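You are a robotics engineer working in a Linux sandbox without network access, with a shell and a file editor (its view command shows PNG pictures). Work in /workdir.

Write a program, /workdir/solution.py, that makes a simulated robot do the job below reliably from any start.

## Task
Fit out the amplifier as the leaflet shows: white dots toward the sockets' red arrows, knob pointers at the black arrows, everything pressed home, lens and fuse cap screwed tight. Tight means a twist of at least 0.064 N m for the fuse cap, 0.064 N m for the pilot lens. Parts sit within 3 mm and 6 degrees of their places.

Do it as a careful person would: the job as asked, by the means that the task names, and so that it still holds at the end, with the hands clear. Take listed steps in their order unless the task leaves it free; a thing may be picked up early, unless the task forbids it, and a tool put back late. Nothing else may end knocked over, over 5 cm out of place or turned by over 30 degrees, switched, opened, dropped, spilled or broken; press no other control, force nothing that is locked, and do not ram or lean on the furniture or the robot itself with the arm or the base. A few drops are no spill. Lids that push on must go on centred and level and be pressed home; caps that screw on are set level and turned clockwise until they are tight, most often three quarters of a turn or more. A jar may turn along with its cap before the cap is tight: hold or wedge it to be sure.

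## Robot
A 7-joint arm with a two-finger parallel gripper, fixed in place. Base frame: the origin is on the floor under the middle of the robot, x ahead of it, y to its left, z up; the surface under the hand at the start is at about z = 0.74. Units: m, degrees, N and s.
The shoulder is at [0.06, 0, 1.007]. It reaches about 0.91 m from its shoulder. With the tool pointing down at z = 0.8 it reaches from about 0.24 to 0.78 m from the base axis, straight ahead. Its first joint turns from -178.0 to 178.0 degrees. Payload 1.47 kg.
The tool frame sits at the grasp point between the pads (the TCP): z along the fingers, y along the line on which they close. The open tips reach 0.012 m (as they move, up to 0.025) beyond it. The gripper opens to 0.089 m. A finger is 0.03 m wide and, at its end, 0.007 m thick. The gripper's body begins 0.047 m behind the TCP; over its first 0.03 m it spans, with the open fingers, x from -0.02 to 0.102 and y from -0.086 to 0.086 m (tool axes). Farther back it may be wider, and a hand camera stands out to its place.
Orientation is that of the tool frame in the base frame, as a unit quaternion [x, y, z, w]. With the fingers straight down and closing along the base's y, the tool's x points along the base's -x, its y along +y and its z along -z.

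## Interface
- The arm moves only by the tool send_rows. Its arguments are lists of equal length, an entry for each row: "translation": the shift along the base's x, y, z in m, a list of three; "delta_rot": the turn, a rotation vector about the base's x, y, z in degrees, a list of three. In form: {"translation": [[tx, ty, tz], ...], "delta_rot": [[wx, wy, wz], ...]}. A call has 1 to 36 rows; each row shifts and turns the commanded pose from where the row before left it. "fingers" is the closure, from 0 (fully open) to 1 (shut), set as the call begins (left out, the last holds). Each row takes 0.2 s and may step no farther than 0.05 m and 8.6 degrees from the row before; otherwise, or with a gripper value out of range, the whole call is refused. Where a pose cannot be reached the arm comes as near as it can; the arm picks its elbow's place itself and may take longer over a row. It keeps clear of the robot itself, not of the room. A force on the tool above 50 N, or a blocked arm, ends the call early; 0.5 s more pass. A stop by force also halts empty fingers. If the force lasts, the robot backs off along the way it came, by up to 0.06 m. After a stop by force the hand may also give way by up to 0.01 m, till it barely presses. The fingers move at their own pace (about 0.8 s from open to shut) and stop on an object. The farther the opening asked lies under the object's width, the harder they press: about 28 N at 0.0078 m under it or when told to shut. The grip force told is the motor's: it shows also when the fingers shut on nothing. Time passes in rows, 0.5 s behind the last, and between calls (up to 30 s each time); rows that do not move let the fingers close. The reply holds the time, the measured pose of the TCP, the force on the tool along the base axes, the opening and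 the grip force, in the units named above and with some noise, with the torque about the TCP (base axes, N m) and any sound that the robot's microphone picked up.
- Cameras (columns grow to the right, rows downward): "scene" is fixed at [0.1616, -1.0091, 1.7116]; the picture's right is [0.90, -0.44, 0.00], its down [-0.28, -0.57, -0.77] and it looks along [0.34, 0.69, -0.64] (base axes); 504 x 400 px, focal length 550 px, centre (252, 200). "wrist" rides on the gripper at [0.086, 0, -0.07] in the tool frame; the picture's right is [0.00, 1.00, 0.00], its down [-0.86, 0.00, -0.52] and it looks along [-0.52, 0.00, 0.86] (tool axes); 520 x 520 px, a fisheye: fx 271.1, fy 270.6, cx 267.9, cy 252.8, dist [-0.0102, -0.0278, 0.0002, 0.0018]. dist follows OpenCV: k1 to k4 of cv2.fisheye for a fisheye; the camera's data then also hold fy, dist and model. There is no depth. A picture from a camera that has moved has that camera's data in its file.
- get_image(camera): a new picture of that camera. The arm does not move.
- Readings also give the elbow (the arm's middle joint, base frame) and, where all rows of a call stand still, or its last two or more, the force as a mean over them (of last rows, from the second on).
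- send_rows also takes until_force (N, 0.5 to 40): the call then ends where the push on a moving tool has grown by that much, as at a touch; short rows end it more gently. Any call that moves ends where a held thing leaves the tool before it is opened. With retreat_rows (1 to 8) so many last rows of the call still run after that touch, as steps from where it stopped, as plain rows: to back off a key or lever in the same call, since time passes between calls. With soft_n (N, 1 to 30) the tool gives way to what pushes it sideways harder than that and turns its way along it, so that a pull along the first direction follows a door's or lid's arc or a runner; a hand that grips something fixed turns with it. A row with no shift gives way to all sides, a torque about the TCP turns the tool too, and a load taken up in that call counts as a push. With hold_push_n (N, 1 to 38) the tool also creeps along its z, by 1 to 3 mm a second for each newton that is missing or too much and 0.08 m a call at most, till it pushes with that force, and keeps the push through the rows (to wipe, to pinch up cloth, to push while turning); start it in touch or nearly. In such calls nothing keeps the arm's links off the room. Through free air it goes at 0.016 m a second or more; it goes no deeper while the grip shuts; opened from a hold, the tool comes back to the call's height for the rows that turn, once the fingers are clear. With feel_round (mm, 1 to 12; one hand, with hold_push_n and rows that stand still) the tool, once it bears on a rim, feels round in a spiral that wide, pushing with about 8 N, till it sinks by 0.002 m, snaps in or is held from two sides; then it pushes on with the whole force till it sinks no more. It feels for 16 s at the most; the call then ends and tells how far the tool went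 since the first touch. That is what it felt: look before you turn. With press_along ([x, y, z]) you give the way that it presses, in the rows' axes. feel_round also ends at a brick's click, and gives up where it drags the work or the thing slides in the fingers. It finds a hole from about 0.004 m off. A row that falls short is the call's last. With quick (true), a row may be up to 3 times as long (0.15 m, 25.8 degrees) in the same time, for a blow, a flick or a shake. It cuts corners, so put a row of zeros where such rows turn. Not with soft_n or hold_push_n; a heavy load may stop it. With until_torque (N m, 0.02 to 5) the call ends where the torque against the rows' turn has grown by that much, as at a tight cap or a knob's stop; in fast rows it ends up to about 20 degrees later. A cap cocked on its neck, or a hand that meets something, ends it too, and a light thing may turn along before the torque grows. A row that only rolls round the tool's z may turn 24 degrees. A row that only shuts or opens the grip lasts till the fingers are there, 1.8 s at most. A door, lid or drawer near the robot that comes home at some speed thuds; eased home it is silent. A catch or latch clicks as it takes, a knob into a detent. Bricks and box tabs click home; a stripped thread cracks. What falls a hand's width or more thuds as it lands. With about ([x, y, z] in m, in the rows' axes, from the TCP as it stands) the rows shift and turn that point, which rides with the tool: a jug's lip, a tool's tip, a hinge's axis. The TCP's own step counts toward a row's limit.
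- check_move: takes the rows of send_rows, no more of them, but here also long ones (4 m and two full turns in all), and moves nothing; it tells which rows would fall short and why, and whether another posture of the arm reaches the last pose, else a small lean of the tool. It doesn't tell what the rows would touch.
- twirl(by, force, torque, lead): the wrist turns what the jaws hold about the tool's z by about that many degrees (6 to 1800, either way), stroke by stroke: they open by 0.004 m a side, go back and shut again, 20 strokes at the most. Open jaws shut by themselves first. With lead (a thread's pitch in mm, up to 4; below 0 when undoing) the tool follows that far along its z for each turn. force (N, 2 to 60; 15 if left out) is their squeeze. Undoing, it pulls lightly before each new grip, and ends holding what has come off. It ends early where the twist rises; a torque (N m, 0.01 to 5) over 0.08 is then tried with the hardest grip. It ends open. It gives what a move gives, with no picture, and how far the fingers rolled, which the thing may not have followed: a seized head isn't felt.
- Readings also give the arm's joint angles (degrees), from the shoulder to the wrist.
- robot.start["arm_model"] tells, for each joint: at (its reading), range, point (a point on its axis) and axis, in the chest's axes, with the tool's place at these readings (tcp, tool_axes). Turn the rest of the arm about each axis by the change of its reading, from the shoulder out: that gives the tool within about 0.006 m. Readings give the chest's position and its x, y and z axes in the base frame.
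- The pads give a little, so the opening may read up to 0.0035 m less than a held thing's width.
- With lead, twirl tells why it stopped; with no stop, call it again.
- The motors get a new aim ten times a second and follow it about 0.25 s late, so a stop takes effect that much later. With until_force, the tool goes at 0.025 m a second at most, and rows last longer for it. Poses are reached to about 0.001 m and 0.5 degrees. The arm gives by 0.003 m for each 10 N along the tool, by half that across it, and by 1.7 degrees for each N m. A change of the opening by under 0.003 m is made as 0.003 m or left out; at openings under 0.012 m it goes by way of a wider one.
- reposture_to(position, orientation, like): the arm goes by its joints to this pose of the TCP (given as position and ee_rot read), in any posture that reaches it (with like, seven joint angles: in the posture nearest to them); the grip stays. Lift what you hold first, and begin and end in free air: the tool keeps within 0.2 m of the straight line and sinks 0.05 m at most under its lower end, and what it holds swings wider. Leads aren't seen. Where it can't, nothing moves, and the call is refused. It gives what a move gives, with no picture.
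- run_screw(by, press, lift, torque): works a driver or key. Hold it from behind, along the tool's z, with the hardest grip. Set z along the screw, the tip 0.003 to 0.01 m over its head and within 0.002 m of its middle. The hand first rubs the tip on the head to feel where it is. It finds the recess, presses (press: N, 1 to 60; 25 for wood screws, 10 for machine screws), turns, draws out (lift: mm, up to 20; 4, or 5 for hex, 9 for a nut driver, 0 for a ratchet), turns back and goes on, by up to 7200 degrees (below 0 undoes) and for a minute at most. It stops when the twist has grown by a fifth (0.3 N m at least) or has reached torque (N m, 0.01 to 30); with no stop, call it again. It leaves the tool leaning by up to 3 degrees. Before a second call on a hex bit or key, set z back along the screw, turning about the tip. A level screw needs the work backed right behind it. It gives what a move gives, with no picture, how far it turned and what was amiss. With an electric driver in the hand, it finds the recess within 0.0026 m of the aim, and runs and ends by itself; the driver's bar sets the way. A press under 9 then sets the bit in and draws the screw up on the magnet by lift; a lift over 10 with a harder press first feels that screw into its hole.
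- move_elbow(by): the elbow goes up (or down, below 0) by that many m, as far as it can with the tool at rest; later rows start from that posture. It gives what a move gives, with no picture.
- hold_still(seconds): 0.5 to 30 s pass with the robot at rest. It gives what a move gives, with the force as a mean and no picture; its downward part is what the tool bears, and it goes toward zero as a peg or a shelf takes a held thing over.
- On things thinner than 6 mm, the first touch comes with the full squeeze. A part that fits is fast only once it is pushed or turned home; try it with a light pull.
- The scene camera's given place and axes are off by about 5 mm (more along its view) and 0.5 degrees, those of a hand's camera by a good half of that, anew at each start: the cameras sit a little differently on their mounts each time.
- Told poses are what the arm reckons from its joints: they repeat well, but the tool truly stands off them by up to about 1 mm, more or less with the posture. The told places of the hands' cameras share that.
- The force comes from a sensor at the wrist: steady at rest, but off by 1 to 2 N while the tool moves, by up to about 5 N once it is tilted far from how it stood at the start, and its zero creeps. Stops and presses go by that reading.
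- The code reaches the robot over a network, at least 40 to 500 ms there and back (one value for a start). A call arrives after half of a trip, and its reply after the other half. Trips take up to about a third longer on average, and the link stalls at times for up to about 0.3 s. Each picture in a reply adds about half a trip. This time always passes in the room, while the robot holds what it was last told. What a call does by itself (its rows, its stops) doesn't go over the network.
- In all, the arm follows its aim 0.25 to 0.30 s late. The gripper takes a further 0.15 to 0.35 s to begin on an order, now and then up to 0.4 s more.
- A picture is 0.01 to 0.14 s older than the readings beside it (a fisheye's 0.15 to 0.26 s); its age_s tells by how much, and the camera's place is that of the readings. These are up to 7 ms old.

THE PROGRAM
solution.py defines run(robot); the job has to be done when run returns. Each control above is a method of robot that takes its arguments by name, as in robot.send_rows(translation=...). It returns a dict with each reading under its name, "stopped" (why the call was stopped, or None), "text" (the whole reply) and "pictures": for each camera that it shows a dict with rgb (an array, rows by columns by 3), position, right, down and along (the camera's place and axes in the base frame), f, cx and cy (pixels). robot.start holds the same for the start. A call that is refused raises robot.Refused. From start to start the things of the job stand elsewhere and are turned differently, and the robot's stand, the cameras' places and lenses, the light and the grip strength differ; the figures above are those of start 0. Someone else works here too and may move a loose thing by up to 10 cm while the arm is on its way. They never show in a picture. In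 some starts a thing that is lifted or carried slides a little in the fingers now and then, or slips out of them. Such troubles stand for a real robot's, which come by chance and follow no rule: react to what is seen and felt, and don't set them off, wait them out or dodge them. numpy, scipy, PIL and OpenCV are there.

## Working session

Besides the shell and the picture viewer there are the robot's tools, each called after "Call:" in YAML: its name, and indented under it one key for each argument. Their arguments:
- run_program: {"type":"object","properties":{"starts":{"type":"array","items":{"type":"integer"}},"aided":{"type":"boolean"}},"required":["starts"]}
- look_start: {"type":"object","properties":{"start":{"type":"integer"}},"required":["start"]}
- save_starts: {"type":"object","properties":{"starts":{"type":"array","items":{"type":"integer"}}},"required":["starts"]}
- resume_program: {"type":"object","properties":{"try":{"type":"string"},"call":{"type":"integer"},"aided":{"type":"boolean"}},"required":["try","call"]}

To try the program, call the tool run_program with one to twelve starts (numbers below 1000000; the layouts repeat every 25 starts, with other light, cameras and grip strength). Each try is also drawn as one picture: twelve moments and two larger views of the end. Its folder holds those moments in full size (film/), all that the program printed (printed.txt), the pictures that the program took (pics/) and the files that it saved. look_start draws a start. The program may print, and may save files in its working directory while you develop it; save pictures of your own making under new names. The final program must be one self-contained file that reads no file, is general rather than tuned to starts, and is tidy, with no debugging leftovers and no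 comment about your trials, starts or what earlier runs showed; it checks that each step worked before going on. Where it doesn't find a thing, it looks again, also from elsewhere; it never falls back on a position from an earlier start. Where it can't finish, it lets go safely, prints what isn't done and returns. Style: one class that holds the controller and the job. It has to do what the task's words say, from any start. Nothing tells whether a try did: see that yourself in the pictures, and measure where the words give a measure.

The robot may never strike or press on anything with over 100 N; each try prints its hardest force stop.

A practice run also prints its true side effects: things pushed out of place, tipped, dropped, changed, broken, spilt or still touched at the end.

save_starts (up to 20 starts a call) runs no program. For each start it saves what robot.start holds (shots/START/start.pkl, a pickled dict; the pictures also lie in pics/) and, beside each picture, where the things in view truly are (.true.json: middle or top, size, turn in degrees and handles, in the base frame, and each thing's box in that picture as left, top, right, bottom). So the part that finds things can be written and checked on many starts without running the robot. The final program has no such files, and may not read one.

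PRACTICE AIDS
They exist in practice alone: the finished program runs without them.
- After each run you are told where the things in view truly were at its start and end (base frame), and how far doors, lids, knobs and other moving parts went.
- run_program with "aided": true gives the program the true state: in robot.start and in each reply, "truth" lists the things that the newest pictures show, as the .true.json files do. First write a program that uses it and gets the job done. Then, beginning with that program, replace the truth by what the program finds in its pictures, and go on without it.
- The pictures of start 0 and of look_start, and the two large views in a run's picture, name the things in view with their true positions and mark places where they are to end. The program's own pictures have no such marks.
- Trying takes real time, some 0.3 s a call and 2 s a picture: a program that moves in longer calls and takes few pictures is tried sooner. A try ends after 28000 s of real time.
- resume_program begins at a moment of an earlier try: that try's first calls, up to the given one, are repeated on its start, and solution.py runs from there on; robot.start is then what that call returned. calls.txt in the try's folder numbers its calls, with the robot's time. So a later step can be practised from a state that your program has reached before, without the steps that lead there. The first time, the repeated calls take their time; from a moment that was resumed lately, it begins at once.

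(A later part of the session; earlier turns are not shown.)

```bash
cd /workdir && cat src/50_see.py
```

```text
    # ------------------------------------------------------------------------------ finding parts

    def read(self, view):
        """Adds to a view how much each pixel speaks for each material, its edges, and how far it sees freely."""
        if hasattr(view, "votes"):
            return view
        groups = [(placed(self.bench, [box(*TABLE_TOP, 700, TABLE)]), ["table"]), (placed(self.bench, GROUND[1:]), ["board"]),
                  (placed(self.bench, HOLDERS), ["white", "board"]), (placed(self.bench, [LABEL]), ["white", "cream", "grey"]),
                  (placed(self.bench, [LEADS]), ["table", "red", "wine", "blue", "rust", "black", "grey"]),
                  (placed(self.amp, CHASSIS[:1]), ["plate", "gold", "black"]), (placed(self.amp, CHASSIS[1:]), ["black", "grey"]),
                  (placed(self.amp, FITTINGS), ["white", "black", "gold"]), (placed(self.bench, SURROUNDINGS), [])]
        view.rays = pixel_rays(view, 2)
        depth, which = cast(view.pose[:3, 3], view.rays, [solid for solids, _ in groups for solid in solids])
        size = view.rgb.shape[1::-1]
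        group = np.repeat([*range(len(groups)), len(groups) - 1], [len(solids) for solids, _ in groups] + [1])[which]
        group = cv2.resize(group.astype(np.uint8), size, interpolation=cv2.INTER_NEAREST)
        view.depth = cv2.resize(depth, size, interpolation=cv2.INTER_NEAREST) * view.mask
        view.free = view.depth.copy()

        smooth = cv2.GaussianBlur(view.rgb, (0, 0), 0.6)
        plain = [(group == index) & (view.depth > 0) & (view.depth < 500 + 1500 * (view.dist is None)) for index in (0, 1)]
        for pixels, tint in zip(plain[::-1], ((0.61, 0.51, 0.43), 1)):
            if pixels.sum() > 4000:
                tints = smooth[pixels][::5]
                brightness = tints.sum(1)
                low, high = np.percentile(brightness, (45, 80))
                self.white = tints[(brightness >= low) & (brightness <= high)].mean(0) / tint
        logs = np.log(smooth / np.float32(self.white) / 1.04 + 0.04)
        view.colour = colour = cv2.transform(logs, np.float32([[1 / 3, 1 / 3, 1 / 3], [1, -1, 0], [0, -1, 1]]))
        likely = {}
        for name, modes in COLOURS.items():
            modes = np.float32(modes)
            if name == "board" and plain[1].sum() > 4000:
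                modes[:, 1:3] += np.clip(np.median(colour[plain[1]][::5, 1:], 0) - modes[0, 1:3], -0.04, 0.04)
            squares = [cv2.transform(((colour - mode[:3]) / mode[3:]) ** 2, np.ones((1, 3), np.float32)) for mode in modes]
            likely[name] = sum(np.exp(-0.5 * square) / (2 * mode[3:].prod()) for square, mode in zip(squares, modes))
        glare = np.float32(600) * ((smooth.max(2) > 250) & (smooth.min(2) > 200))
        for name in ("cream", "white", "metal", "chrome", "gold"):
            likely[name] += glare * (2 if name == "cream" else 1)
        view.bare = np.float32((group == 0) & (likely["table"] > 20))
        behind = np.zeros(group.shape, np.float32)
        for index, (_, names) in enumerate(groups[:-1]):
            near = cv2.dilate((group == index).astype(np.uint8), np.ones((5, 5)))
            behind = np.maximum(behind, near * np.max([likely[name] for name in names], 0))
        likely["any"] = 10.0
        votes = np.array([likely[name] / (likely[name] + behind + 5 * (name != "any")) - 0.3 for name in MATERIALS])
        votes[:3] += (group == len(groups) - 1) * -np.minimum(votes[:3], 0)
        votes[3:] *= group != len(groups) - 1
        view.votes = np.float32(votes)

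        contrast = colour * np.float32([1, 2.5, 2.5])
        dx, dy = (cv2.Sobel(contrast, cv2.CV_32F, *order, scale=0.125) for order in ((1, 0), (0, 1)))
        view.slopes = np.dstack([(dx * dx).sum(2), 2 * (dx * dy).sum(2), (dy * dy).sum(2)])
        return view

    def hide(self, views, part):
        """Keeps the pixels that show other parts from counting for this one."""
        solids = self.part_solids(part)
        for view in views:
            covered = cast(view.pose[:3, 3], self.read(view).rays, solids)[1] >= 0
            view.free = view.depth * cv2.resize(np.uint8(~covered), view.depth.shape[::-1], interpolation=cv2.INTER_NEAREST)

    @staticmethod
    def evidence(kind, poses, view):
        """How much a view speaks for each pose of a part, and how much it could at best."""
        eye = view.pose[:3, 3]
        if kind.round:
            poses = along(poses[:, :3, 3], poses[:, :3, 2], eye - middle(kind, poses))
        sight = unit(np.einsum("nij,ni->nj", poses[:, :3, :3], eye - middle(kind, poses)))

        def locate(points):
            world = apply(poses, points).astype(np.float32)
            pixels = project(view, world)
            return pixels, sample(view.free, pixels) > np.linalg.norm(world - eye, axis=-1) - 8

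        spots, edges = kind.spots, kind.edges
        pixels, seen = locate(spots[:, :3])
        weight = spots[:, 6] * np.where(spots[:, 3:6].any(1), np.maximum(sight @ spots[:, 3:6].T, 0), 1)
        if kind is GUARD:
            ray = apply(invert(poses), eye)[:, None] - spots[:, :3]
            cross = spots[:, :2] + ray[..., :2] * ((100 - spots[:, 2]) / np.maximum(ray[..., 2], 1e-3))[..., None]
            weight *= (spots[:, 2] > 99) | (np.abs(cross) > (68, 22)).any(-1)
        pixels[..., 1] += spots[:, 7] * view.votes.shape[1]
        score = (seen * weight * sample(view.votes.reshape(-1, view.votes.shape[2]), pixels)).sum(1)
        shown = (seen * weight).sum(1) / weight.sum(1)

        pixels, seen = locate(edges[:, :3])
        tangent = project(view, apply(poses, edges[:, :3] + edges[:, 3:6])) - pixels
        facing = np.clip(5 * np.maximum(sight @ edges[:, 6:9].T, sight @ edges[:, 9:12].T), 0, 1)
        length = 4 * facing * edges[:, 12] * np.sqrt(np.maximum(1 - (sight @ edges[:, 3:6].T) ** 2, 0))
        tx, ty = np.moveaxis(unit(tangent), -1, 0)
        slopes = sample(view.slopes, pixels)
        across = np.sqrt(np.maximum(slopes[..., 0] * ty * ty - slopes[..., 1] * tx * ty + slopes[..., 2] * tx * tx, 0))
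        score += (seen * length * (across / (across + 0.08) - 0.25)).sum(1)
        return score, (0.7 * weight.sum(1) + 0.5 * length.sum(1)) * (0.25 + 0.75 * shown)

    def rate(self, kind, poses, views, support):
        """The evidence for poses of a part, less a forfeit where it would float or sink into its support."""
        score, upright = np.zeros(len(poses)), (lean(poses[:, :3, 2]) < 30) & (kind.standing is not None)
        for looks, which in ((kind.standing, upright), (kind, ~upright)):
            if which.any():
                found, possible = np.sum([self.evidence(looks, poses[which], view) for view in views], 0)
                score[which] = found / (possible + 1)
        score -= upright * (0.1 + lean(poses[:, :3, 2]) / 100)
        if support:
            resting = along(poses[:, :3, 3], poses[:, :3, 2], -Z) if kind.round else poses
            gaps = distance(apply(resting, kind.skin), support, 5.0)
            upper = kind.skin[:, 2] > kind.height / 2
            low, high = gaps[:, ~upper].min(1), gaps[:, upper].min(1)
            forfeit = 6 * np.maximum(-gaps.min(1) - 0.7, 0) + 2 * np.abs(np.minimum(low, high)) + 0.5 * np.abs(np.maximum(low, high))
            score -= forfeit / 250
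            if kind.round:
                centre = middle(kind, poses)
                raised = centre[:, 2] - self.ground(centre) - kind.radius
                score -= 0.008 * np.clip(raised - 4, 0, 20) * (lean(poses[:, :3, 2]) > 20)
        return score

    def refine(self, kind, at, views, support, spread, rounds=12):
        """Improves a pose by random search; the spread is that of shifts along and turns about its own axes."""
        rng, half = np.random.default_rng(0), pose(kind.height / 2 * Z)
        mean, root, best = np.zeros(6), np.diag(np.asarray(spread, float)), (-np.inf, at)
        for _ in range(rounds):
            noise = rng.standard_normal((24, 6))
            steps = mean + np.vstack([noise, -noise, np.zeros(6)]) @ root.T
            poses = at @ half @ pose(steps[:, :3]) @ turn(steps[:, 3:]) @ invert(half)
            scores = self.rate(kind, poses, views, support)
            order = np.argsort(-scores)[:10]
            if scores[order[0]] > best[0]:
                best = scores[order[0]], poses[order[0]]
            offsets = steps[order] - mean
            values, vectors = np.linalg.eigh(0.3 * root @ root.T + 0.06 * offsets.T @ offsets)
            mean, root = steps[order].mean(0), vectors * np.sqrt(np.maximum(values, 0))
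        return best

    def support(self, part):
        """What a part could rest on."""
        return placed(self.bench, GROUND + HOLDERS) + placed(self.amp, CHASSIS + FITTINGS) + self.part_solids(part)

    def ground(self, points):
        """The height of the table, the board or the chassis under points."""
        kit, amp = apply(invert(self.bench), points), apply(invert(self.amp), points)
        on_board = (np.abs(kit[..., 0] - 40) < 150) & (np.abs(kit[..., 1]) < 350)
        on_amp = (np.abs(amp[..., 0]) < 95) & (np.abs(amp[..., 1]) < 160)
        return self.bench[2, 3] + np.select([on_amp, on_board], [PLATE, BOARD], TABLE)

    def guesses(self, kind, spot):
        """Rough poses of a part whose key colour shows at a spot."""
        floor = np.array([spot[0], spot[1], self.ground(spot)])
        if kind is GUARD:
            yaw, x, z = grid(np.arange(0, 360, 10), (-24, -12, 0, 12, 24), (66, 78, 90))
            lying = turn(Z, yaw) @ turn(X, 90) @ pose(np.stack([-x, 0 * x, -z], -1))
            return pose(floor + 25 * Z) @ lying
        coloured = kind.spots[:, 7] == MATERIALS.index(kind.key)
        key = np.average(kind.spots[coloured, 2], weights=kind.spots[coloured, 6])
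        if kind.height > 40:
            yaw, tilt, slide = grid(np.arange(0, 360, 12), (90,), (-16, -8, 0, 8, 16) if kind.key in ("blue", "metal") else (0,))
        else:
            yaw, tilt, slide = grid(np.arange(0, 360, 20), (30, 90, 135, 165)[:1 if kind is KNOB else 4], (kind.height / 2 - key,))
        lying = pose(floor + kind.radius * Z) @ turn(Z, yaw) @ turn(Y, tilt) @ pose(-(key + slide)[:, None] * Z)
        x, y = grid((-6, 0, 6), (-6, 0, 6))
        return np.concatenate([lying, pose(floor + np.stack([x, y, 0 * x], -1))])

    def spots(self, kind, views, centre, reach):
        """Places within reach of the centre where the views show a part's key colour."""
        step = 3
        points = plan_view(pose(centre) @ pose(rot=self.bench[:3, :3]), reach[0], reach[1], step)
        points[..., 2] = self.ground(points) + kind.show
        beside = (points[..., 2] < PLATE - 20 + kind.show) | (max(reach) < 200)
        total, weights, found = 0, 0.05, []
        for view in views:
            pixels, away = project(view, points), view.pose[:3, 3] - points
            span = np.linalg.norm(away, axis=-1)
            weight = (sample(view.free, pixels) > span - 8) * (away[..., 2] / span) ** 6 * (300 / span) ** 2
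            votes = view.votes[[MATERIALS.index(kind.key), -1]]
            total, weights = total + weight[..., None] * sample(np.dstack(votes), pixels), weights + weight
        shares = total / weights[..., None]
        blurred = cv2.GaussianBlur(shares, (0, 0), min(kind.radius, 40) / 2.2 / step)
        if kind is SHIELD.standing:
            blurred = cv2.GaussianBlur(shares, (0, 0), 0.8) - 2 * blurred - 0.6
        for strength in cv2.split(blurred):
            peaks = (strength == cv2.dilate(strength, np.ones((7, 7)))) & (strength > -0.2) & (weights > 0.1) & beside
            found.append(points[peaks][np.argsort(-strength[peaks])])
        return np.vstack([found[0][:6 + 3 * kind.count], found[1][:8 * (kind.height < 40)]])

    def detect(self, part, views, centre, reach):
        """The best pose for a part within reach of the centre, and how well the views bear it out."""
        kind, support, rough = part.kind, self.support(part), []
        self.hide(views, part)
        likely = [at for at in (part.last if part.at is None else part.at, self.stand(kind)) if at is not None
                  and np.abs(apply(invert(pose(centre, self.bench[:3, :3])), middle(kind, at))[:2] / reach).max() < 1]
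        if kind.standing:
            likely += [pose(spot - kind.height * Z) for spot in self.spots(kind.standing, views, centre, reach)]
        for poses in [self.guesses(kind, spot) for spot in self.spots(kind, views, centre, reach)] + [at[None] for at in likely]:
            near = self.nearest(views, middle(kind, poses[0]))
            scores = self.rate(kind, poses, near, None) + 0.2 * (len(poses) == 1)
            for _ in range(3):
                index = scores.argmax()
                rough.append((scores[index], poses[index], near))
                scores[poses[:, :3, 2] @ poses[index, :3, 2] > 0.75] = -9
        rough.sort(key=lambda guess: -guess[0])
        spread = [3, 3, 6 if kind.height > 40 else 3] + [8, 8, 12 * (kind is GUARD)]
        fits = [(*self.refine(kind, at, near, support, spread, 8), near) for score, at, near in rough[:12] if score > -1]
        fits.sort(key=lambda fit: distance(middle(kind, fit[1])[None], placed(self.bench, GROUND[1:]), 200)[0] / 1200 - fit[0])
        fits = [fit for fit in fits if np.linalg.norm(middle(kind, fit[1]) - middle(kind, fits[0][1])) < 60]
        return max((self.polish(kind, at, near, support) for _, at, near in fits[:2]), key=lambda fit: fit[0], default=(0, None))

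    def stand(self, kind):
        """The pose of the guard or the fuse in its stand on the board."""
        return self.bench @ STANDS[kind.name] if kind.name in STANDS else None

    def polish(self, kind, at, views, support):
        """The best pose near a rough one; a part that seems to stand is taken to stand straight."""
        for size in (2.0, 1.0):
            score, at = self.refine(kind, at, views, support, size * np.array([1, 1, 1, 3, 3, 3 * (kind is GUARD)]), 14)
        stand = self.stand(kind)
        if stand is not None and np.linalg.norm(middle(kind, at) - middle(kind, stand)) < 12 and lean(at[:3, 2]) < 20:
            return score, stand
        seats = np.vstack([apply(self.bench, [(x, y, BOARD + 1) for x, y in RINGS]),
                           apply(self.amp, [(x, y, VALVE_FOOT) for x, y in SOCKETS])])
        apart = np.linalg.norm(seats - at[:3, 3], axis=1)
        if kind.keyed and lean(at[:3, 2]) < 30 and apart.min() < 25:
            return score, pose(seats[apart.argmin()])
        if kind.round and lean(at[:3, 2]) < 40:
            foot = middle(kind, at) * [1, 1, 0]
            foot[2] = self.ground(foot) + kind.keyed
            plumb = self.refine(kind, along(foot, Z, at[:3, 0]), views, support, [1.5, 1.5, 0, 0, 0, 0])
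            ring = level(np.arange(0.0, 360, 30))
            rim = self.ground(plumb[1][:3, 3] + (kind.radius - 2) * ring)
            open_ground = np.abs(distance(plumb[1][:3, 3] + (kind.radius + 3) * ring + 3 * Z, support) - 3).max() < 0.5
            if plumb[0] > score - (0.2 if open_ground else 0.07) and rim.max() < foot[2] + 1:
                return plumb
        return score, at

    @staticmethod
    def nearest(views, point):
        """The views that show a point best."""
        def merit(view):
            away = view.pose[:3, 3] - point
            span = np.linalg.norm(away)
            ring = point + 20 * level(np.arange(0.0, 360, 60)) + 10 * Z
            return (sample(view.depth, project(view, ring)) > span - 45).mean() * away[2] / span ** 2
        ranked = sorted(views, key=merit, reverse=True)
        return [view for view in ranked[:3] if merit(view) >= 0.25 * merit(ranked[0])]


    def survey(self, sought=None):
        """Looks over the bench for the parts that aren't fitted yet, and for bare places on the table.

        The fuse is so small that it is looked for in its stand from close by, and here only when it has been missed.
        """
        solids = self.solids() + placed(self.bench, [box(-500, 500, -600, 600, 600, 855)])
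        views = [self.look(apply(self.bench, (x, y, BOARD)), 310, solids)
                 for x, y in ((-110, 0), (-110, 290), (160, 290), (170, 0), (150, -280), (-110, -280))]
        self.take_stock(views, sought)

    def take_stock(self, views, sought=None):
        loose = [part for part in self.parts if not part.fitted and (part.kind is not FUSE or part is sought)]
        for part in loose:
            part.at, part.last = None, part.at
        for centre, reach in (((20, 0, 0), (330, 560)), ((0, 0, 0), (95, 160))):
            for part in loose:
                if part.at is None:
                    quality, at = self.detect(part, views, apply(self.bench, centre), reach)
                    part.at, part.quality = at if quality > (0.25 if reach[0] > 200 else 0.4) else None, quality
        x0, x1, y0, y1 = TABLE_TOP
        x, y = grid(np.arange(x0 + 110, x1 - 100, 30), np.arange(y0 + 110, 520, 30))
        spots = apply(self.bench, np.stack([x, y, TABLE + 0 * x], -1))
        discs = spots[:, None] + np.vstack([radius * level(np.arange(0.0, 360, 15)) for radius in (15, 30, 45, 60)])
        bare = np.max([sample(view.bare * view.mask, project(view, discs)) for view in views], 0)
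        self.bare = spots[bare.mean(1) > 0.97]
```

```bash
cd /workdir && cat src/60_plan.py src/70_skills.py
```

```text
    # ------------------------------------------------------------------------------ planning holds

    def ease(self, tools, opening, solids):
        """How awkward it is to bring the open hand to each of the tool poses and away again; inf where it can't."""
        shape, tools = tools.shape[:-2], tools.reshape(-1, 4, 4)
        slant, balls = lean(-tools[:, :3, 2]), hand_balls(opening)
        cost, live = np.full(len(tools), np.inf), np.flatnonzero(slant < 78)
        joints = np.zeros((len(tools), 7))
        joints[live], cost[live] = self.postures(tools[live], solids)
        gap, margin = np.full(len(tools), 5.0), 3.0 * (balls[:, 2] < -30)
        for back, up in ((0, 0), (12, 0), (28, 0), (STANDOFF, 0), (0, 18), (0, 45)):
            live = np.flatnonzero(np.isfinite(cost))
            if len(live) == 0:
                break
            frames = pose(up * Z) @ tools[live] @ pose(-back * Z)
            gap[live] = np.minimum(gap[live], clearance(frames, balls + np.outer(margin, (0, 0, 0, 1)), solids, 5.0))
            cost[gap < 0.8] = np.inf
            if back + up > 40:
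                others, which = inverse(self.shoulder, frames)
                cost[np.setdiff1d(live, live[which[np.abs(others - joints[live[which]]).max(1) < 35]])] = np.inf
        return (cost + (slant / 60) ** 2 + 0.12 * (5 - gap) ** 2).reshape(shape)

    def posture(self, tool, near):
        """The posture for a tool pose that is nearest to another."""
        joints = inverse(self.shoulder, tool[None])[0]
        apart = np.abs(joints - near).max(1)
        if not (apart < 50).any():
            raise RuntimeError("a place is out of the arm's reach")
        return joints[apart.argmin()]

    def approach(self, tool, standoff, solids, opening=None):
        """Goes to the standoff pose in a posture from which the tool pose is easily reached, and sets the fingers."""
        joints, cost = self.postures(tool[None], solids)
        if not np.isfinite(cost[0]):
            raise RuntimeError("a place is out of the arm's reach")
        if opening and abs(opening - self.opening) > 1:
            self.grip(opening)
        self.travel(self.posture(standoff, joints[0]), solids)
        if opening == 0:
            self.grip(0)

    def table_spots(self, part, count):
        """Handy places on the bare table."""
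        solids = [solid for solid in self.solids(part) if solid[1][0] < 1000]
        spots = self.bare[distance(self.bare + 10 * Z, solids, 80) > 20 + part.kind.height / 2]
        reach = np.linalg.norm((spots - self.shoulder)[:, :2], axis=1)
        cost = np.abs(reach - 470) + np.linalg.norm(spots - self.amp[:3, 3] - PLATE * Z, axis=1) / 3 - distance(spots + 10 * Z, solids, 90)
        chosen = []
        for spot in spots[np.argsort(cost)]:
            if len(chosen) < count and all(np.linalg.norm(spot - other) > 130 for other in chosen):
                chosen.append(spot)
        return pose(np.reshape(chosen, (-1, 3)))

    def plan_hop(self, part, goals, forfeits, solids):
        """The next hop that brings a part toward any of the goals, by way of the table where one hold won't do."""
        kind = part.kind
        starts = part.at @ kind.rolls
        rests = (self.table_spots(part, 3)[:, None] @ kind.rests).reshape(-1, 4, 4)
        take, put, lay = (self.ease(poses[:, None] @ kind.holds, kind.opening, solids) for poses in (starts, goals, rests))
        ends = put = put + forfeits
        for _ in range(2):
            onward = (lay + ends.min(0) + part.forfeits).min(1) + HOP
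            ends = np.vstack([put, lay + onward[:, None]])
        total = take.min(0) + ends.min(0) + part.forfeits
        hold = total.argmin()
        end = ends[:, hold].argmin()
        return SimpleNamespace(cost=total[hold], hold=hold, start=starts[take[:, hold].argmin()],
                               end=np.concatenate([goals, rests])[end], final=end < len(goals))

    def plan_screw(self, part, goal, solids):
        """The hop that sets a standing cap on its thread with room to turn it, and the angle of a stroke."""
        kind, step = part.kind, 5
        usable = np.flatnonzero(clearance(kind.holds, hand_balls(kind.opening), [box(-300, 300, -300, 300, -99, 0)]) > 0.8)
        holds, starts, ends = kind.holds[usable], part.at @ kind.rolls, goal @ turn(Z, np.arange(0, 360, step))
        take, put = (self.ease(poses[:, None] @ holds, kind.opening, solids) for poses in (starts, ends))
        joints = self.postures((ends[:, None] @ holds).reshape(-1, 4, 4), solids)[0].reshape(put.shape + (7,))
        smooth = np.where(np.abs(joints - np.roll(joints, 1, 0)).max(2) < 3 * step, 0, np.inf)
        worst, totals, strokes = put, [], np.arange(step, 121, step)
        for steps, stroke in enumerate(strokes, 1):
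            worst = np.maximum(worst, np.roll(put, steps, 0) + np.roll(smooth, steps - 1, 0))
            totals.append(worst + 2 * part.forfeits[usable] + lean(-holds[:, :3, 2]) / 30 + (300 / stroke if stroke >= 25 else np.inf))
        total = np.array(totals) + take.min(0)
        stroke, roll, hold = np.unravel_index(total.argmin(), total.shape)
        return SimpleNamespace(cost=total.min(), least=np.min(totals), hold=usable[hold], start=starts[take[:, hold].argmin()],
                               end=ends[roll], final=True, stroke=float(strokes[stroke]))

    def plan_fit(self, part, goal, solids):
        """The hop that takes a standing part to its place, turned just so unless it is a shield."""
        kind = part.kind
        starts, ends = part.at @ kind.rolls, goal @ kind.rolls
        take, put = (self.ease(poses[:, None] @ kind.holds, kind.opening, solids) for poses in (starts, ends))
        put += 2 * part.forfeits + lean(-kind.holds[:, :3, 2]) / 15
        total = put + (take.min(0) if kind is SHIELD else take)
        roll, hold = np.unravel_index(total.argmin(), total.shape)
        return SimpleNamespace(cost=total.min(), least=put.min(), hold=hold, end=ends[roll], final=True,
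                               start=starts[take[:, hold].argmin() if kind is SHIELD else roll])

    def plan_nudge(self, part, solids):
        """The best way for the shut fingers to roll a lying part aside or to push it lengthways: a tool pose and a shift."""
        kind, best = part.kind, (np.inf, None, None)
        axis, centre = unit(part.at[:3, 2] * [1, 1, 0]), middle(kind, part.at)
        crests = apply(part.at, np.outer(kind.anchors, Z)) + kind.widths[0] / 2 * Z
        options = [(crests, 28 * way, 14 * way) for way in (np.cross(Z, axis), np.cross(axis, Z))]
        options += [([centre - (kind.height / 2 + 13) * way - 5 * Z], (run + 6) * way, run * way) for way in (axis, -axis) for run in (20, 45)]
        azimuth, slant, roll = grid(np.arange(0, 360, 45), (0, 15, 30), (0, 180))
        skin = apply(along(part.at[:3, 3], part.at[:3, 2], Z), kind.skin)
        upper = skin[skin[:, 2] > centre[2] - 4]
        for tips, shift, travel in options:
            if distance(upper + np.linspace(0.3, 1, 4)[:, None, None] * travel, solids).min() < -0.5:
                continue
            side = unit(shift) if tips is crests else np.cross(Z, axis)
            hands = along((0, 0, 0), -(turn(Z, azimuth) @ turn(Y, slant))[:, :3, 2], side) @ turn(Z, roll) @ pose(-fingertips(0) * Z)
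            tools = (pose(tips)[:, None] @ hands).reshape(-1, 4, 4)
            cost = np.max([self.ease(pose(share * shift) @ tools, 0, solids) for share in (0, 0.5, 1)], 0) + np.tile(slant, len(tips)) / 10
            afterwards = self.ease((pose(travel) @ part.at @ kind.rolls)[:, None] @ kind.holds, kind.opening, solids).min()
            room = distance(upper + travel + 8 * Z, solids, 20).mean()
            total = cost.min() + min(afterwards, 12) - room
            if total < best[0]:
                best = total, tools[cost.argmin()], shift
        return best[1:]

    def stands(self, part, solids):
        """Poses elsewhere in which a part can stand and be taken from above, and what each hold of it there forfeits."""
        kind = part.kind
        if kind.keyed:
            places = self.bench @ pose([(x, y, BOARD + 1) for x, y in RINGS])
            column = np.array([(0, 0, z, kind.radius) for z in range(32, 130, 10)])
            places = places[clearance(places, column, self.part_solids(part)) > 3]
        else:
            places = self.table_spots(part, 3)
        if lean(part.at[:3, 2]) < 8:
            places = places[np.linalg.norm((places - part.at)[:, :3, 3], axis=1) > 30]
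        if len(places) == 0:
            raise RuntimeError(f"no place to stand the {kind.name}")
        if kind in (GUARD, FUSE):
            return (places[:, None] @ kind.rests).reshape(-1, 4, 4), 0
        goals, slant = places[:, None] @ kind.rolls, lean(-kind.holds[:, :3, 2])
        onward = self.ease(goals[:, ::3, None] @ kind.holds[slant < 1], kind.opening, solids).min(2)
        forfeits = np.minimum(onward, 4).mean(1) + np.where(np.isfinite(onward).any(1), 0, 6)
        goals, forfeits = goals.reshape(-1, 4, 4), np.repeat(forfeits, len(kind.rolls))
        if kind.height < 30:
            tipped = goals @ pose(Z) @ resting(kind, turn(Y, -28))
            goals, forfeits = np.concatenate([goals, tipped]), np.concatenate([forfeits, forfeits + 2])
        return goals, forfeits[:, None] + kind.keyed * slant / 45

    # ------------------------------------------------------------------------------ skills

    def take(self, part, hop):
        """Grips a part as planned and lifts it."""
        kind, hold, width = part.kind, part.kind.holds[hop.hold], part.kind.widths[hop.hold]
        tool = hop.start @ hold
        standoff = tool @ pose(-STANDOFF * Z)
        self.hop, hop.part = hop, part
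        self.approach(tool, standoff, self.solids(), kind.opening)
        self.confirm(part)
        if self.move(tool, step=5, until_force=7):
            if np.linalg.norm((self.tool() - tool)[:3, 3]) > 3.5:
                self.move(standoff)
                raise RuntimeError(f"the fingers met something on their way to the {kind.name}")
            self.shift(Z)
        self.grip(width - 9)
        if abs(self.width() + 1 - width) > min(4.5, width / 2):
            self.grip(kind.opening)
            self.move(standoff)
            raise RuntimeError(f"the fingers missed the {kind.name}")
        self.in_hand = pose((invert(self.tool()) @ tool)[:3, 3] * [1, 0, 1]) @ invert(hold)
        self.held, self.held_width, part.at = part, self.width(), None
        self.load = np.c_[apply(self.in_hand, kind.skin), np.full(len(kind.skin), 2.0)]
        self.heard.discard("snap")
        if self.shift(40 * Z, step=5, until_force=15):
            self.check_hold()
            raise RuntimeError(f"the {kind.name} didn't come free")
        self.check_hold()

    def confirm(self, part):
        """Makes sure from the standoff that a part still lies where it was seen."""
        view = self.snap()
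        self.hide([view], part)
        quality, at = self.refine(part.kind, part.at, [view], self.support(part), (2, 2, 2, 2, 2, 0))
        centre = middle(part.kind, part.at)
        off = np.linalg.norm(np.cross(middle(part.kind, at) - centre, unit(centre - view.pose[:3, 3])))
        self.dbg = quality, off
        if part.forfeits[self.hop.hold] == part.kind.forfeits[self.hop.hold] and (quality < 0.2 or off > 5):
            raise RuntimeError(f"the {part.kind.name} has been moved")

    def check_hold(self):
        """Notes where a part that has slipped out will have landed."""
        if self.width() < self.held_width - 3:
            part, at = self.held, self.tool() @ self.in_hand
            part.at = pose((self.ground(middle(part.kind, at)) - apply(at, part.kind.skin)[:, 2].min()) * Z) @ at
            self.held, self.load = None, np.zeros((0, 4))
            raise RuntimeError(f"the {part.kind.name} slipped out of the fingers")

    def above(self, goal):
        """How far the held part is above a pose."""
        return (self.tool() @ self.in_hand - goal)[2, 3]

    def lower(self, goal, entry):
        """Carries the held part over a pose and lowers it till it touches, which it may from the entry height on."""
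        tool = goal @ invert(self.in_hand)
        self.approach(tool, pose((entry + 28) * Z) @ tool, self.solids())
        self.check_hold()
        if not self.move(pose((entry + 4) * Z) @ tool, step=5, until_force=5):
            self.move(pose(-6 * Z) @ tool, step=1.2, until_force=4)
        self.check_hold()

    def probe(self, goal, lengthways, sideways):
        """Lifts the held part a little and lowers it again, so far aside of a pose; tells how high it lands."""
        tool = goal @ invert(self.in_hand)
        across, height = unit(tool[:3, 1] * [1, 1, 0]), self.above(goal)
        aside = pose(lengthways * np.cross(Z, across) + sideways * across) @ tool
        heights = np.linspace(height + 4, -6, min(int(height / 1.2) + 8, 30))
        self.follow(np.concatenate([[pose(4 * Z) @ self.aim], pose(np.outer(heights, Z)) @ aside]), until_force=4)
        self.check_hold()
        return self.above(goal)

    def seat(self, goal, entry, rim):
        """Lowers the held part into its place; while it lands higher than the rim height, tries again a little aside."""
        self.lower(goal, entry)
        if self.above(goal) > rim and all(self.probe(goal, *aside) > rim for aside in PROBES):
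            raise RuntimeError(f"the {self.held.kind.name} didn't go into its place")

    def let_go(self, at):
        """Opens the fingers round the held part, which is then at that pose, and draws back."""
        part = self.held
        self.grip(part.kind.opening)
        part.at, self.held, self.load = at, None, np.zeros((0, 4))
        self.move(self.aim @ pose(-STANDOFF * Z), step=10)

    def set_down(self, at):
        """Puts the held part down: a standing valve in its ring, anything else on the ground."""
        kind = self.held.kind
        if (kind.keyed or kind in (GUARD, FUSE)) and lean(at[:3, 2]) < 1:
            self.seat(at, 13 if kind.round else 26, 6)
        else:
            self.lower(at, 4)
        self.let_go(at)

    def nudge(self, part):
        """Rolls or pushes a part that the fingers can't get round a little way into the open."""
        tool, shift = self.plan_nudge(part, self.solids(part)) if part.kind.round else (None, None)
        if tool is None:
            raise RuntimeError(f"no way to take the {part.kind.name}")
        self.approach(tool, pose(45 * Z) @ tool, self.solids(), 0)
        if not self.move(pose(8 * Z) @ tool, step=5, until_force=4):
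            self.move(pose(-3 * Z) @ tool, step=0.8, until_force=2.5)
        if abs(unit(shift) @ part.at[:3, 2]) < 0.3:
            self.shift(shift, step=1.2, still=3, hold_push_n=4, press_along=[0, 0, -1])
        else:
            self.shift(shift, step=1.6, until_force=8)
            self.shift(-2 * unit(shift))
        self.shift(6 * Z, step=1)
        self.shift(40 * Z)

    def twist(self, axis, degrees, step=5.0, rise=0.0, **options):
        """Turns the hand about an upright axis."""
        shares = np.linspace(0, 1, int(np.clip(np.ceil(abs(degrees) / step), 1, 36)) + 1)[1:]
        return self.follow(pose(axis + np.outer(rise * shares, Z)) @ turn(Z, degrees * shares) @ pose(-axis) @ self.aim, **options)

    def torque(self, axis):
        """The torque on the tool about an upright axis."""
        force = self.rest()
        return self.reading["moment"][2] + np.cross(self.tool()[:3, 3] - axis, force)[2] / 1000

    def turned(self, start):
        """How far the hand has turned clockwise since it was at a pose."""
        return wrap(heading((start @ invert(self.aim))[:, 0]))

    def catch_thread(self, hop, entry, rim):
        """Sets the held cap on its neck and turns it till it withstands a light pull; tells where the turn began."""
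        axis = hop.end[:3, 3]
        self.lower(hop.end, entry)
        for aside in [(0, 0)] + PROBES:
            if (self.probe(hop.end, *aside) if any(aside) else self.above(hop.end)) < rim:
                start = self.aim
                self.shift(-1.2 * Z)
                cocked = self.twist(axis, -min(hop.stroke, 50), step=3, until_torque=0.1)
                if not cocked and self.shift(6 * Z, step=0.5, until_force=4):
                    return start
                self.twist(axis, self.turned(start))
        raise RuntimeError(f"the {self.held.kind.name} didn't catch its thread")

    def tighten(self, axis, start, stroke, zero):
        """One stroke on a thread, in small steps once it gets stiff; tells whether the cap is tight."""
        stiff = False
        while stroke - self.turned(start) > 1.5:
            left = stroke - self.turned(start)
            if stiff:
                stopped = self.twist(axis, -min(left, 3))
            else:
                stopped = self.twist(axis, -left, rise=-left * LEAD / 360, until_torque=0.09)
            torque = self.torque(axis) - zero
            log("STROKE %.0f %s %.3f" % (self.turned(start), stopped, torque), self.reading["force"], self.width())
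            if torque > TIGHT:
                return True
            stiff = stopped or torque > TIGHT / 2
        return False

    def press(self, point, forces=()):
        """Touches a point from above with the shut fingertips, and presses on it harder and harder till it snaps.

        Tells how far above the point the tips came to rest.
        """
        solids = [solid for solid in self.solids() if distance(point[None] - 2 * Z, [solid])[0] > 0]
        slant, roll = grid((0, 10, 20), np.arange(0, 360, 15))
        outward = unit((point - self.shoulder) * [1, 1, 0])
        tools = along(point, np.tan(np.radians(slant))[:, None] * outward - Z, level(roll)) @ pose(-fingertips(0) * Z)
        tool = tools[(self.ease(pose(6 * Z) @ tools, 0, solids) + slant).argmin()]
        self.approach(tool, pose(25 * Z) @ tool, self.solids(), 0)
        if not self.move(pose(7 * Z) @ tool, step=5, until_force=5):
            self.move(pose(-8 * Z) @ tool, step=0.6, until_force=3)
        for force in forces:
            self.shift(-22 * Z, step=1, until_force=force)
            if "snap" in self.heard:
                break
        height = (self.tool() - tool)[2, 3]
        self.move(pose(25 * Z) @ tool, step=10)
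        return height
```

```bash
cd /workdir && cat src/80_job.py src/90_run.py src/dev.py; cat exp/full.py exp/m6.py; cat build.sh s.sh r.sh
```

```text
    # ------------------------------------------------------------------------------ fetching a part

    def examine(self, part):
        views = self.locate(part)
        if part.kind is SHIELD:
            self.find_open_end(part)
        return views

    def plan_stand(self, part):
        solids = self.solids(part)
        hop = self.plan_hop(part, *self.stands(part, solids), solids)
        hop.final = False
        return hop

    def make_room(self, part):
        """Moves a neighbour that keeps the fingers from a part, or else nudges the part itself."""
        kind = part.kind
        tools = (part.at @ kind.rolls)[:, None] @ kind.holds
        for other in self.parts:
            if other is part or other.fitted or other.at is None:
                continue
            if distance(apply(other.at, other.kind.skin), placed(part.at, kind.solids), 60).min() < 50:
                if np.isfinite(self.ease(tools, kind.opening, self.solids(part, other)).min()) and np.isfinite(self.plan_stand(other).cost):
                    self.examine(other)
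                    hop = self.plan_stand(other)
                    if np.isfinite(hop.cost):
                        self.take(other, hop)
                        return self.set_down(hop.end)
        self.nudge(part)

    def fetch(self, part, goal):
        """Takes a part in a hold that suits its place, after standing it up or giving it room where need be."""
        kind, moved = part.kind, False
        for _ in range(10):
            views = self.examine(part)
            solids = self.solids(part)
            if kind in (GUARD, FUSE):
                hop = self.plan_hop(part, goal @ kind.rolls, lean(-kind.holds[:, :3, 2]) / 20, solids)
            elif lean(part.at[:3, 2]) < 8:
                if kind.keyed:
                    self.find_dot(part)
                elif kind is KNOB:
                    part.at = along(part.at[:3, 3], Z, sum(level(self.pointer_in(view, part.at)) for view in views))
                hop = (self.plan_screw if kind in (CAP, LENS) else self.plan_fit)(part, goal, solids)
                if not np.isfinite(hop.least):
                    raise RuntimeError(f"the hand can't reach the {kind.name}'s place")
                if not np.isfinite(hop.cost) or (hop.cost > hop.least + 4 and not moved):
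                    other = self.plan_stand(part)
                    hop, moved = other if np.isfinite(other.cost) else hop, True
            else:
                hop = self.plan_stand(part)
            if not np.isfinite(hop.cost):
                self.make_room(part)
                continue
            self.take(part, hop)
            if hop.final:
                return hop
            self.set_down(hop.end)
        raise RuntimeError(f"the {kind.name} couldn't be taken the right way")

    # ------------------------------------------------------------------------------ the steps

    def press_home(self, part):
        height = self.press(apply(part.at, part.kind.height * Z), (20, 31, 40))
        if not -4 < height < (3 if "snap" in self.heard else 1.5):
            raise RuntimeError(f"the {part.kind.name} isn't home")

    def push_on(self, part, goal, entry, rim):
        """Sets a valve, the capacitor, a shield or the guard in its place and presses it home."""
        self.seat(self.fetch(part, goal).end, entry, rim)
        self.shift(-20 * Z, step=1, until_force=10)
        self.let_go(goal)
        self.press_home(part)

    def insert_fuse(self, part, goal, entry, rim):
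        self.seat(self.fetch(part, goal).end, entry, rim)
        self.let_go(goal)
        if abs(self.press(apply(goal, FUSE.height * Z))) > 3.5:
            raise RuntimeError("the fuse isn't in its holder")

    def screw_on(self, part, goal, entry, rim):
        """Sets the lens or the fuse cap on its neck and turns it, stroke by stroke, till it is tight."""
        hop = self.fetch(part, goal)
        start = self.catch_thread(hop, entry, rim)
        axis, width, total = goal[:3, 3], part.kind.widths[hop.hold], 0.0
        part.at, self.held, self.load = goal, None, np.zeros((0, 4))
        while total < 1500:
            total += self.turned(start)
            self.grip(part.kind.opening)
            self.twist(axis, self.turned(start), step=8)
            zero = self.torque(axis)
            self.grip(width - 9)
            if abs(self.width() - width) > 4.5:
                break
            if self.tighten(axis, start, hop.stroke, zero):
                log("TIGHT", total + self.turned(start))
                self.held = part
                self.let_go(goal)
                if abs(self.press(apply(goal, part.kind.height * Z)) + 0.5) > 2:
                    raise RuntimeError(f"the {part.kind.name} isn't down on its seat")
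                return
        self.grip(part.kind.opening)
        raise RuntimeError(f"the {part.kind.name} didn't get tight")

    def fit_knob(self, part, goal, entry, rim):
        """Sets a knob on its shaft, turns it till its pointer is right and presses it home."""
        hop = self.fetch(part, goal)
        self.seat(hop.end, entry, rim)
        tool = self.aim
        self.let_go(goal)
        for _ in range(4):
            view = self.look(apply(goal, KNOB.height * Z), 130, self.solids())
            error = wrap(self.pointer_in(view, goal) - heading(goal[:3, 0]))
            log("POINTER", error, truth_of(self, KNOB, goal[:3, 3]))
            if abs(error) < 2.5:
                return self.press_home(part)
            self.approach(tool, tool @ pose(-STANDOFF * Z), self.solids(), KNOB.opening)
            self.move(pose(Z) @ tool, step=5, until_force=5)
            self.grip(KNOB.widths[0] - 9)
            self.twist(goal[:3, 3], -np.clip(error, -15, 15), step=2, until_torque=0.1)
            self.grip(KNOB.opening)
            self.move(self.aim @ pose(-STANDOFF * Z), step=10)
        raise RuntimeError("a knob's pointer isn't at its arrow")

    # ------------------------------------------------------------------------------ the job

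    def steps(self):
        """The leaflet's steps: the kind of part, its pose on the chassis, how it is fitted, and two heights above that pose.

        From the first of them on the part may touch; below the second it has found its way in.
        """
        valves = zip((RECTIFIER, CAPACITOR, PREAMP, PREAMP, POWER, POWER), SOCKETS)
        return ([(kind, pose((*place, VALVE_FOOT)) @ HALF_TURN, self.push_on, 13, 7) for kind, place in valves]
                + [(SHIELD, pose((*place, 805)), self.push_on, 72, 8) for place in SOCKETS[2:4]]
                + [(GUARD, pose((*np.mean(BUSHES, 0), 803)) @ turn(Z, 90), self.push_on, 50, 9),
                   (FUSE, pose((*HOLDER, 806)), self.insert_fuse, 19, 12),
                   (LENS, pose((*LAMP, 807)), self.screw_on, 12, 5.2),
                   (CAP, pose((*HOLDER, 818)), self.screw_on, 22, 5.6)]
                + [(KNOB, pose((*place, 806)), self.fit_knob, 15, 8) for place in SHAFTS])

    def recover(self):
        """Frees the hand after a step has gone wrong; a part that it holds goes back to where it came from."""
        self.rest()
        self.aim = self.tool()
        if self.hop is not None:
            holds = self.hop.part.kind.holds
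            self.hop.part.forfeits += 1.5 * (holds[:, :3, 2] @ holds[self.hop.hold, :3, 2] > 0.99)
        if self.held is not None:
            try:
                self.check_hold()
                self.shift(70 * Z, step=5, until_force=25)
                self.check_hold()
                self.set_down(self.hop.start)
            except RuntimeError:
                if self.held is not None:
                    self.shift(-150 * Z, step=4, until_force=4)
                    self.let_go(self.tool() @ self.in_hand)
        self.shift(30 * Z, step=5, until_force=15)
        self.hop = None

    def carry_out(self, kind, place, method, entry, rim):
        """Does one step, with whichever loose part of its kind is handiest, and tries again where it goes wrong."""
        parts = [part for part in self.parts if part.kind is kind and not part.fitted]
        parts.sort(key=lambda part: 200 if part.at is None else lean(part.at[:3, 2]))
        for attempt in range(6):
            part = parts[0]
            try:
                self.check_chassis()
                method(part, self.amp @ place, entry, rim)
            except (RuntimeError, self.robot.Refused) as trouble:
                print(f"{trouble}; trying again")
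                self.recover()
                if attempt % 2 and (part.at is None or np.linalg.norm((part.at - self.amp @ place)[:3, 3]) > 30):
                    parts.append(parts.pop(0))
            else:
                part.fitted, self.hop = True, None
                return True
        return False

    def secure(self):
        """Presses the guard, the shields and the knobs home anew when something was heard to pop loose."""
        if "pop" in self.heard:
            self.heard.clear()
            for part in self.parts:
                if part.fitted and part.kind in (GUARD, SHIELD, KNOB):
                    self.press_home(part)
                    self.heard.discard("snap")

    def work(self):
        """Does the leaflet's steps in their order, and prints those that are left undone."""
        steps = self.steps()
        try:
            self.find_kit()
            self.survey()
            while steps and self.carry_out(*steps[0]):
                steps.pop(0)
                self.secure()
        except (RuntimeError, self.robot.Refused) as trouble:
            print(f"stopped: {trouble}")
        if self.held is not None:
            self.shift(-250 * Z, step=8, until_force=4)
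            self.grip(self.held.kind.opening)
        self.shift(80 * Z, until_force=15)
        print("not done: " + ", ".join(step[0].name for step in steps) if steps else "the amplifier is fitted out")


def run(robot):
    AmplifierJob(robot).work()

import pickle, time, os, traceback
np.set_printoptions(precision=1, suppress=True, linewidth=200)
cv2.setNumThreads(1)
def log(*a):
    with open('log.txt', 'a') as f: print(*a, file=f)
SKIP = ('clock', 'position', 'ee_rot', 'force', 'moment', 'grip_width', 'finger_force', 'joint angles', 'elbow', 'chest position', 'chest axes', "joints allow a turn about the tool's z of")
class Proxy:
    def __init__(s, robot):
        s.r = robot; s.start = robot.start; s.Refused = robot.Refused; s.n = 0; s.pics = 0; s.truth = robot.start.get('truth'); s.last = robot.start; s.job = None; s.known = {}
        pickle.dump(dict(robot.start), open('start.pkl', 'wb'))
    def __getattr__(s, name):
        f = getattr(s.r, name)
        def call(**k):
            try: o = f(**k)
            except s.Refused as e:
                log('   REFUSED', name, str(e)[:200]); raise
            s.n += 1
            if o.get('truth'): s.truth = o['truth']
            if name == 'get_image':
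                with open('views.pkl', 'ab') as g: pickle.dump((s.n, dict(o), {a: b for a, b in s.last.items() if a != 'pictures'}), g)
                log('   #%d pic%d %s' % (s.n, s.pics, k['camera'])); s.pics += 1
                for t in o.get('truth') or []:
                    c = 1000 * np.array(t['centre']); old = s.known.setdefault(t['name'], [])
                    if any(np.linalg.norm(c - x) < 2.5 for x in old): continue
                    if s.pics > 11 and t['name'] in list(TRUE.values()) + ['amplifier chassis']: log('MOVED', t['name'], K(s.job, c), 'tilt', t.get('tilt'), 'yaw', t.get('yaw'), 'call', s.n)
                    old.append(c)
                return o
            if 'position' in o: s.last = o
            extra = [x[:140] for x in o['text'].split('\n') if x.split(':')[0] not in SKIP and not x.startswith('mean force')]
            if name != 'hold_still' and 'position' in o:
                p = 1000 * np.array(o['position'])
                if s.job is not None and s.job.amp is not None: p = apply(invert(s.job.amp), p)
                opts = {a: (round(b, 3) if isinstance(b, float) else b) for a, b in k.items() if a not in ('translation', 'delta_rot', 'position', 'orientation', 'like')}
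                if name == 'reposture_to':
                    log('   #%d t%.0f swing K%s q%s dq%.0f' % (s.n, o['clock'], p.round(), np.round(o['joint angles']).astype(int), np.abs(np.array(o['joint angles']) - k['like']).max()), extra or '')
                else:
                    log('   #%d t%.0f %s K%s F%s w%.1f/%.0f' % (s.n, o['clock'], name[:5], p, np.array(o['force']), 1000 * o['grip_width'], o['finger_force']), opts or '', extra or '')
            return o
        return call

TRUE = {'capacitor': 'plug-in capacitor', 'rectifier': 'rectifier valve', 'preamp valve': 'preamp valve', 'power valve': 'power valve', 'shield': 'valve shield', 'guard': 'valve guard', 'fuse cap': 'fuse cap', 'lens': 'pilot lens', 'knob': 'pointer knob', 'fuse': 'cartridge fuse'}
def K(j, p): return apply(invert(j.amp), p)
def truth_of(j, kind, c):
    T = [t for t in (j.robot.truth or []) if t['name'] == TRUE[kind.name] or (kind is FUSE and 'cartridge' in t['name'])]
    if not T: return ''
    t = min(T, key=lambda t: np.linalg.norm(1000 * np.array(t['centre']) - c))
    return 'TRUE d%s tilt %s yaw %s ft %s' % (1000 * np.array(t['centre']) - c, t.get('tilt'), t.get('yaw'), t.get('foot_top_z'))
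def state(j):
    with open('state.pkl', 'ab') as g:
        pickle.dump(dict(n=j.robot.n, amp=j.amp, bench=j.bench, eye=j.eye, bare=j.bare, white=j.white, parts=[{a: b for a, b in vars(p).items() if a != 'kind'} for p in j.parts]), g)
def load_state(j, path, n):
    with open(path, 'rb') as g:
        while True:
            try: s = pickle.load(g)
            except EOFError: break
            if s['n'] <= n: best = s
    for a in ('amp', 'bench', 'eye', 'bare', 'white'): setattr(j, a, best[a])
    for p, d in zip(j.parts, best['parts']): vars(p).update(d)
def show(j, x):
    if isinstance(x, SimpleNamespace):
        if hasattr(x, 'kind'): return x.kind.name
        if hasattr(x, 'cost'): return 'hop(%.1f/%.1f %s)' % (x.cost, getattr(x, 'least', 0), 'final' if x.final else 'rest')
        return '.'
    if callable(x): return '.'
    if isinstance(x, np.ndarray): return str(K(j, x[:3, 3])) if x.shape == (4, 4) else (str(x) if x.size < 5 else '.')
    if isinstance(x, (float, np.floating)): return '%.2f' % x
    if isinstance(x, (list, tuple)): return '.'
    return str(x)
def traced(name):
    f = getattr(AmplifierJob, name)
    def g(j, *a, **k):
        t = time.process_time()
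        if name in ('push_on', 'insert_fuse', 'screw_on', 'fit_knob', 'take', 'survey', 'recover', 'nudge', 'make_room', 'secure'): log('>', name, *[show(j, x) for x in a], 'call', j.robot.n); state(j)
        try: o = f(j, *a, **k)
        except RuntimeError as e:
            log('!', name, e); raise
        extra = ''
        p = a[0] if a and hasattr(a[0], 'kind') else None
        if name in ('locate', 'find_dot') and p.at is not None:
            extra = 'K%s tilt %.0f head %.1f q%.2f ' % (K(j, middle(p.kind, p.at)), lean(p.at[:3, 2]), heading(p.at[:3, 0]), getattr(p, 'quality', 0)) + truth_of(j, p.kind, middle(p.kind, p.at))
        if name == 'confirm': extra = 'q%.2f off %.1f' % j.dbg
        if name in ('seat', 'lower') and j.held: extra = 'above %.1f' % j.above(a[0])
        if name == 'press': extra = str(j.heard)
        if name == 'plan_nudge': log('< plan_nudge', show(j, o[0]), o[1]); return o
        if name in ('push_on', 'insert_fuse', 'screw_on', 'fit_knob', 'take', 'recover', 'nudge', 'make_room', 'drive'): return o
        if name == 'dot_in': extra = '%s from %.0f c%.2f z%.1f' % (o[0] and round(float(o[0]), 1), o[1], *j.dbg[1:])
        if name == 'end_is_closed': extra = 'ratio %.2f facing %.2f' % j.dbg
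        if name.startswith('plan_'):
            h = p.kind.holds[o.hold]; extra = 'lean %d>%d end K%s' % (lean(-(o.start @ h)[:3, 2]), lean(-(o.end @ h)[:3, 2]), K(j, middle(p.kind, o.end)).round()) + ' pitch %d %s' % (lean(-h[:3, 2]), getattr(o, 'stroke', ''))
        if name == 'check_chassis': extra = '%s %.2f' % (j.amp[:3, 3], heading(j.amp[:, 0]))
        if name == 'survey': extra = ' '.join('%s%s' % (q.kind.name[:3], None if q.at is None else K(j, middle(q.kind, q.at))[:2].round().astype(int)) for q in j.parts if not q.fitted)
        log('<', name, '' if o is None or name == 'dot_in' else show(j, o), extra, 'cpu%.0f' % (time.process_time() - t) if time.process_time() - t > 2 else '')
        if name in ('locate', 'survey', 'find_dot', 'press'): state(j)
        return o
    setattr(AmplifierJob, name, g)
for _n in vars(AmplifierJob).copy():
    if _n in 'push_on insert_fuse screw_on fit_knob recover nudge make_room drive plan_nudge take press survey locate find_dot confirm dot_in plan_hop plan_fit check_chassis lower seat end_is_closed plan_screw'.split(): traced(_n)
def begin(robot):
    r = Proxy(robot); j = AmplifierJob(r); r.job = j
    return r, j
def one(j, kind): return [p for p in j.parts if p.kind is kind and not p.fitted][0]
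def check(j, p):
    j.look(middle(p.kind, p.at), 170, j.solids(), j.amp[:3, 0] - Z); log('END', p.kind.name, truth_of(j, p.kind, middle(p.kind, p.at)))

def run(robot):
    r, j = begin(robot)
    fk = j.find_kit
    def find():
        fk(); pickle.dump((j.amp, j.eye), open('cal.pkl', 'wb')); log('KIT', j.amp[:3, 3], heading(j.amp[:, 0]))
    j.find_kit = find
    try:
        j.work()
        for y in (70, -70): j.look(apply(j.amp, (-20, y, PLATE + 30)), 230, j.solids(), 0.5 * j.amp[:3, 0] - Z)
    except Exception:
        log(traceback.format_exc()[-900:])
    state(j); log('CPU', time.process_time())

def test(j, part, goal, entry, rim):
    hop = j.fetch(part, goal); axis, width = goal[:3, 3], part.kind.widths[hop.hold]
    j.lower(hop.end, entry)
    for a in [(1,0),(1.7,0),(2.5,0),(3.4,0),(-1,0),(-1.7,0),(-2.5,0),(0,1),(0,1.7),(0,2.5),(0,-1),(0,-1.7),(0,-2.5),(0,0)]:
        log('PROBE', a, '%.1f' % j.probe(hop.end, *a), j.reading['force'])
    start = j.aim; total = 0
    for d in (0, 5, 5, 10, 10, 15, 15, 30, 30):
        j.shift(-1.2 * Z)
        if d: j.twist(axis, -d, step=3)
        total += d; here = j.aim; f = j.reading['force']
        held = j.shift(5 * Z, step=0.6, until_force=4)
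        log('PULL', total, held, '%.1f' % j.above(goal), f, j.reading['force'])
        j.move(pose(1.2 * Z) @ here, step=1)
        if total >= hop.stroke - 10: break
    for stroke in range(12):
        j.grip(part.kind.opening)
        j.twist(axis, total, step=8)
        zero = j.torque(axis)
        j.grip(width - 9); first = j.aim
        stopped = j.twist(axis, -hop.stroke, rise=-hop.stroke / 200, until_torque=0.1)
        total = -wrap(heading((j.tool() @ invert(first))[:, 0]))
        log('STROKE', stroke, 'turned %.0f torque %.3f zero %.3f above %.1f' % (total, j.torque(axis) - zero, zero, j.above(goal)), j.reading['force'], j.width())
        if stopped: break
    for i in range(12):
        j.twist(axis, -2); t = j.torque(axis) - zero
        log('STEP', i, '%.3f' % t, j.reading['force'])
        if t > 0.12: break
    j.let_go(goal)
    log('TOP', j.press(apply(goal, part.kind.height * Z)))

def run(robot):
    r, j = begin(robot)
    try:
        load_state(j, '/workdir/runs/019_start7/state.pkl', 73)
        S = j.steps()
        for s in S[10:12]:
            j.carry_out(s[0], s[1], lambda *a: test(j, *a), *s[3:]); check(j, [p for p in j.parts if p.kind is s[0] and p.fitted][-1])
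    except Exception:
        log(traceback.format_exc()[-700:])
    state(j); log('CPU', time.process_time())
#!/bin/sh
# build.sh [experiment file]: without one, the clean program
if [ -n "$1" ]; then cat src/[0-8]*.py src/dev.py "$1" > solution.py; else cat src/[0-9]*.py > solution.py; fi
python3 -m py_compile solution.py && wc -l solution.py
# s.sh run: troubles only
for r in "$@"; do echo "== $r: $(cat runs/$r/printed.txt | tr '\n' '|' | cut -c1-700)"; grep -E "^(!|TIGHT|CPU|> nudge|> make_room|Trace|[A-Za-z]*Error)|heard: (pop|crash|thud|crack)|REFUSED|out of reach|left the tool|blocked" runs/$r/log.txt | cut -c1-150 | uniq | head -40; done
# r.sh run from to: log between call numbers, without swings and pictures
awk -v a=$2 -v b=$3 '{if (match($0,/^   #[0-9]+/)) n=substr($0,5,RLENGTH-4)+0} n>=a && n<=b' runs/$1/log.txt | grep -v " pic[0-9]" | sed -e 's/the force on the tool changed by as much as was asked[^"]*/F/' -e 's/send_ //' -e "s/'stops so far[^']*'//" -e 's/  */ /g' -e "s/{'until_force': \([0-9.]*\)}/u\1/" -e "s/{'fingers': \([0-9.]*\)}/g/" -e 's/\["stopped in row \([0-9]*\): F"\]/S\1/' | grep -v "${4:-swing K}" | cut -c1-${5:-170}
```

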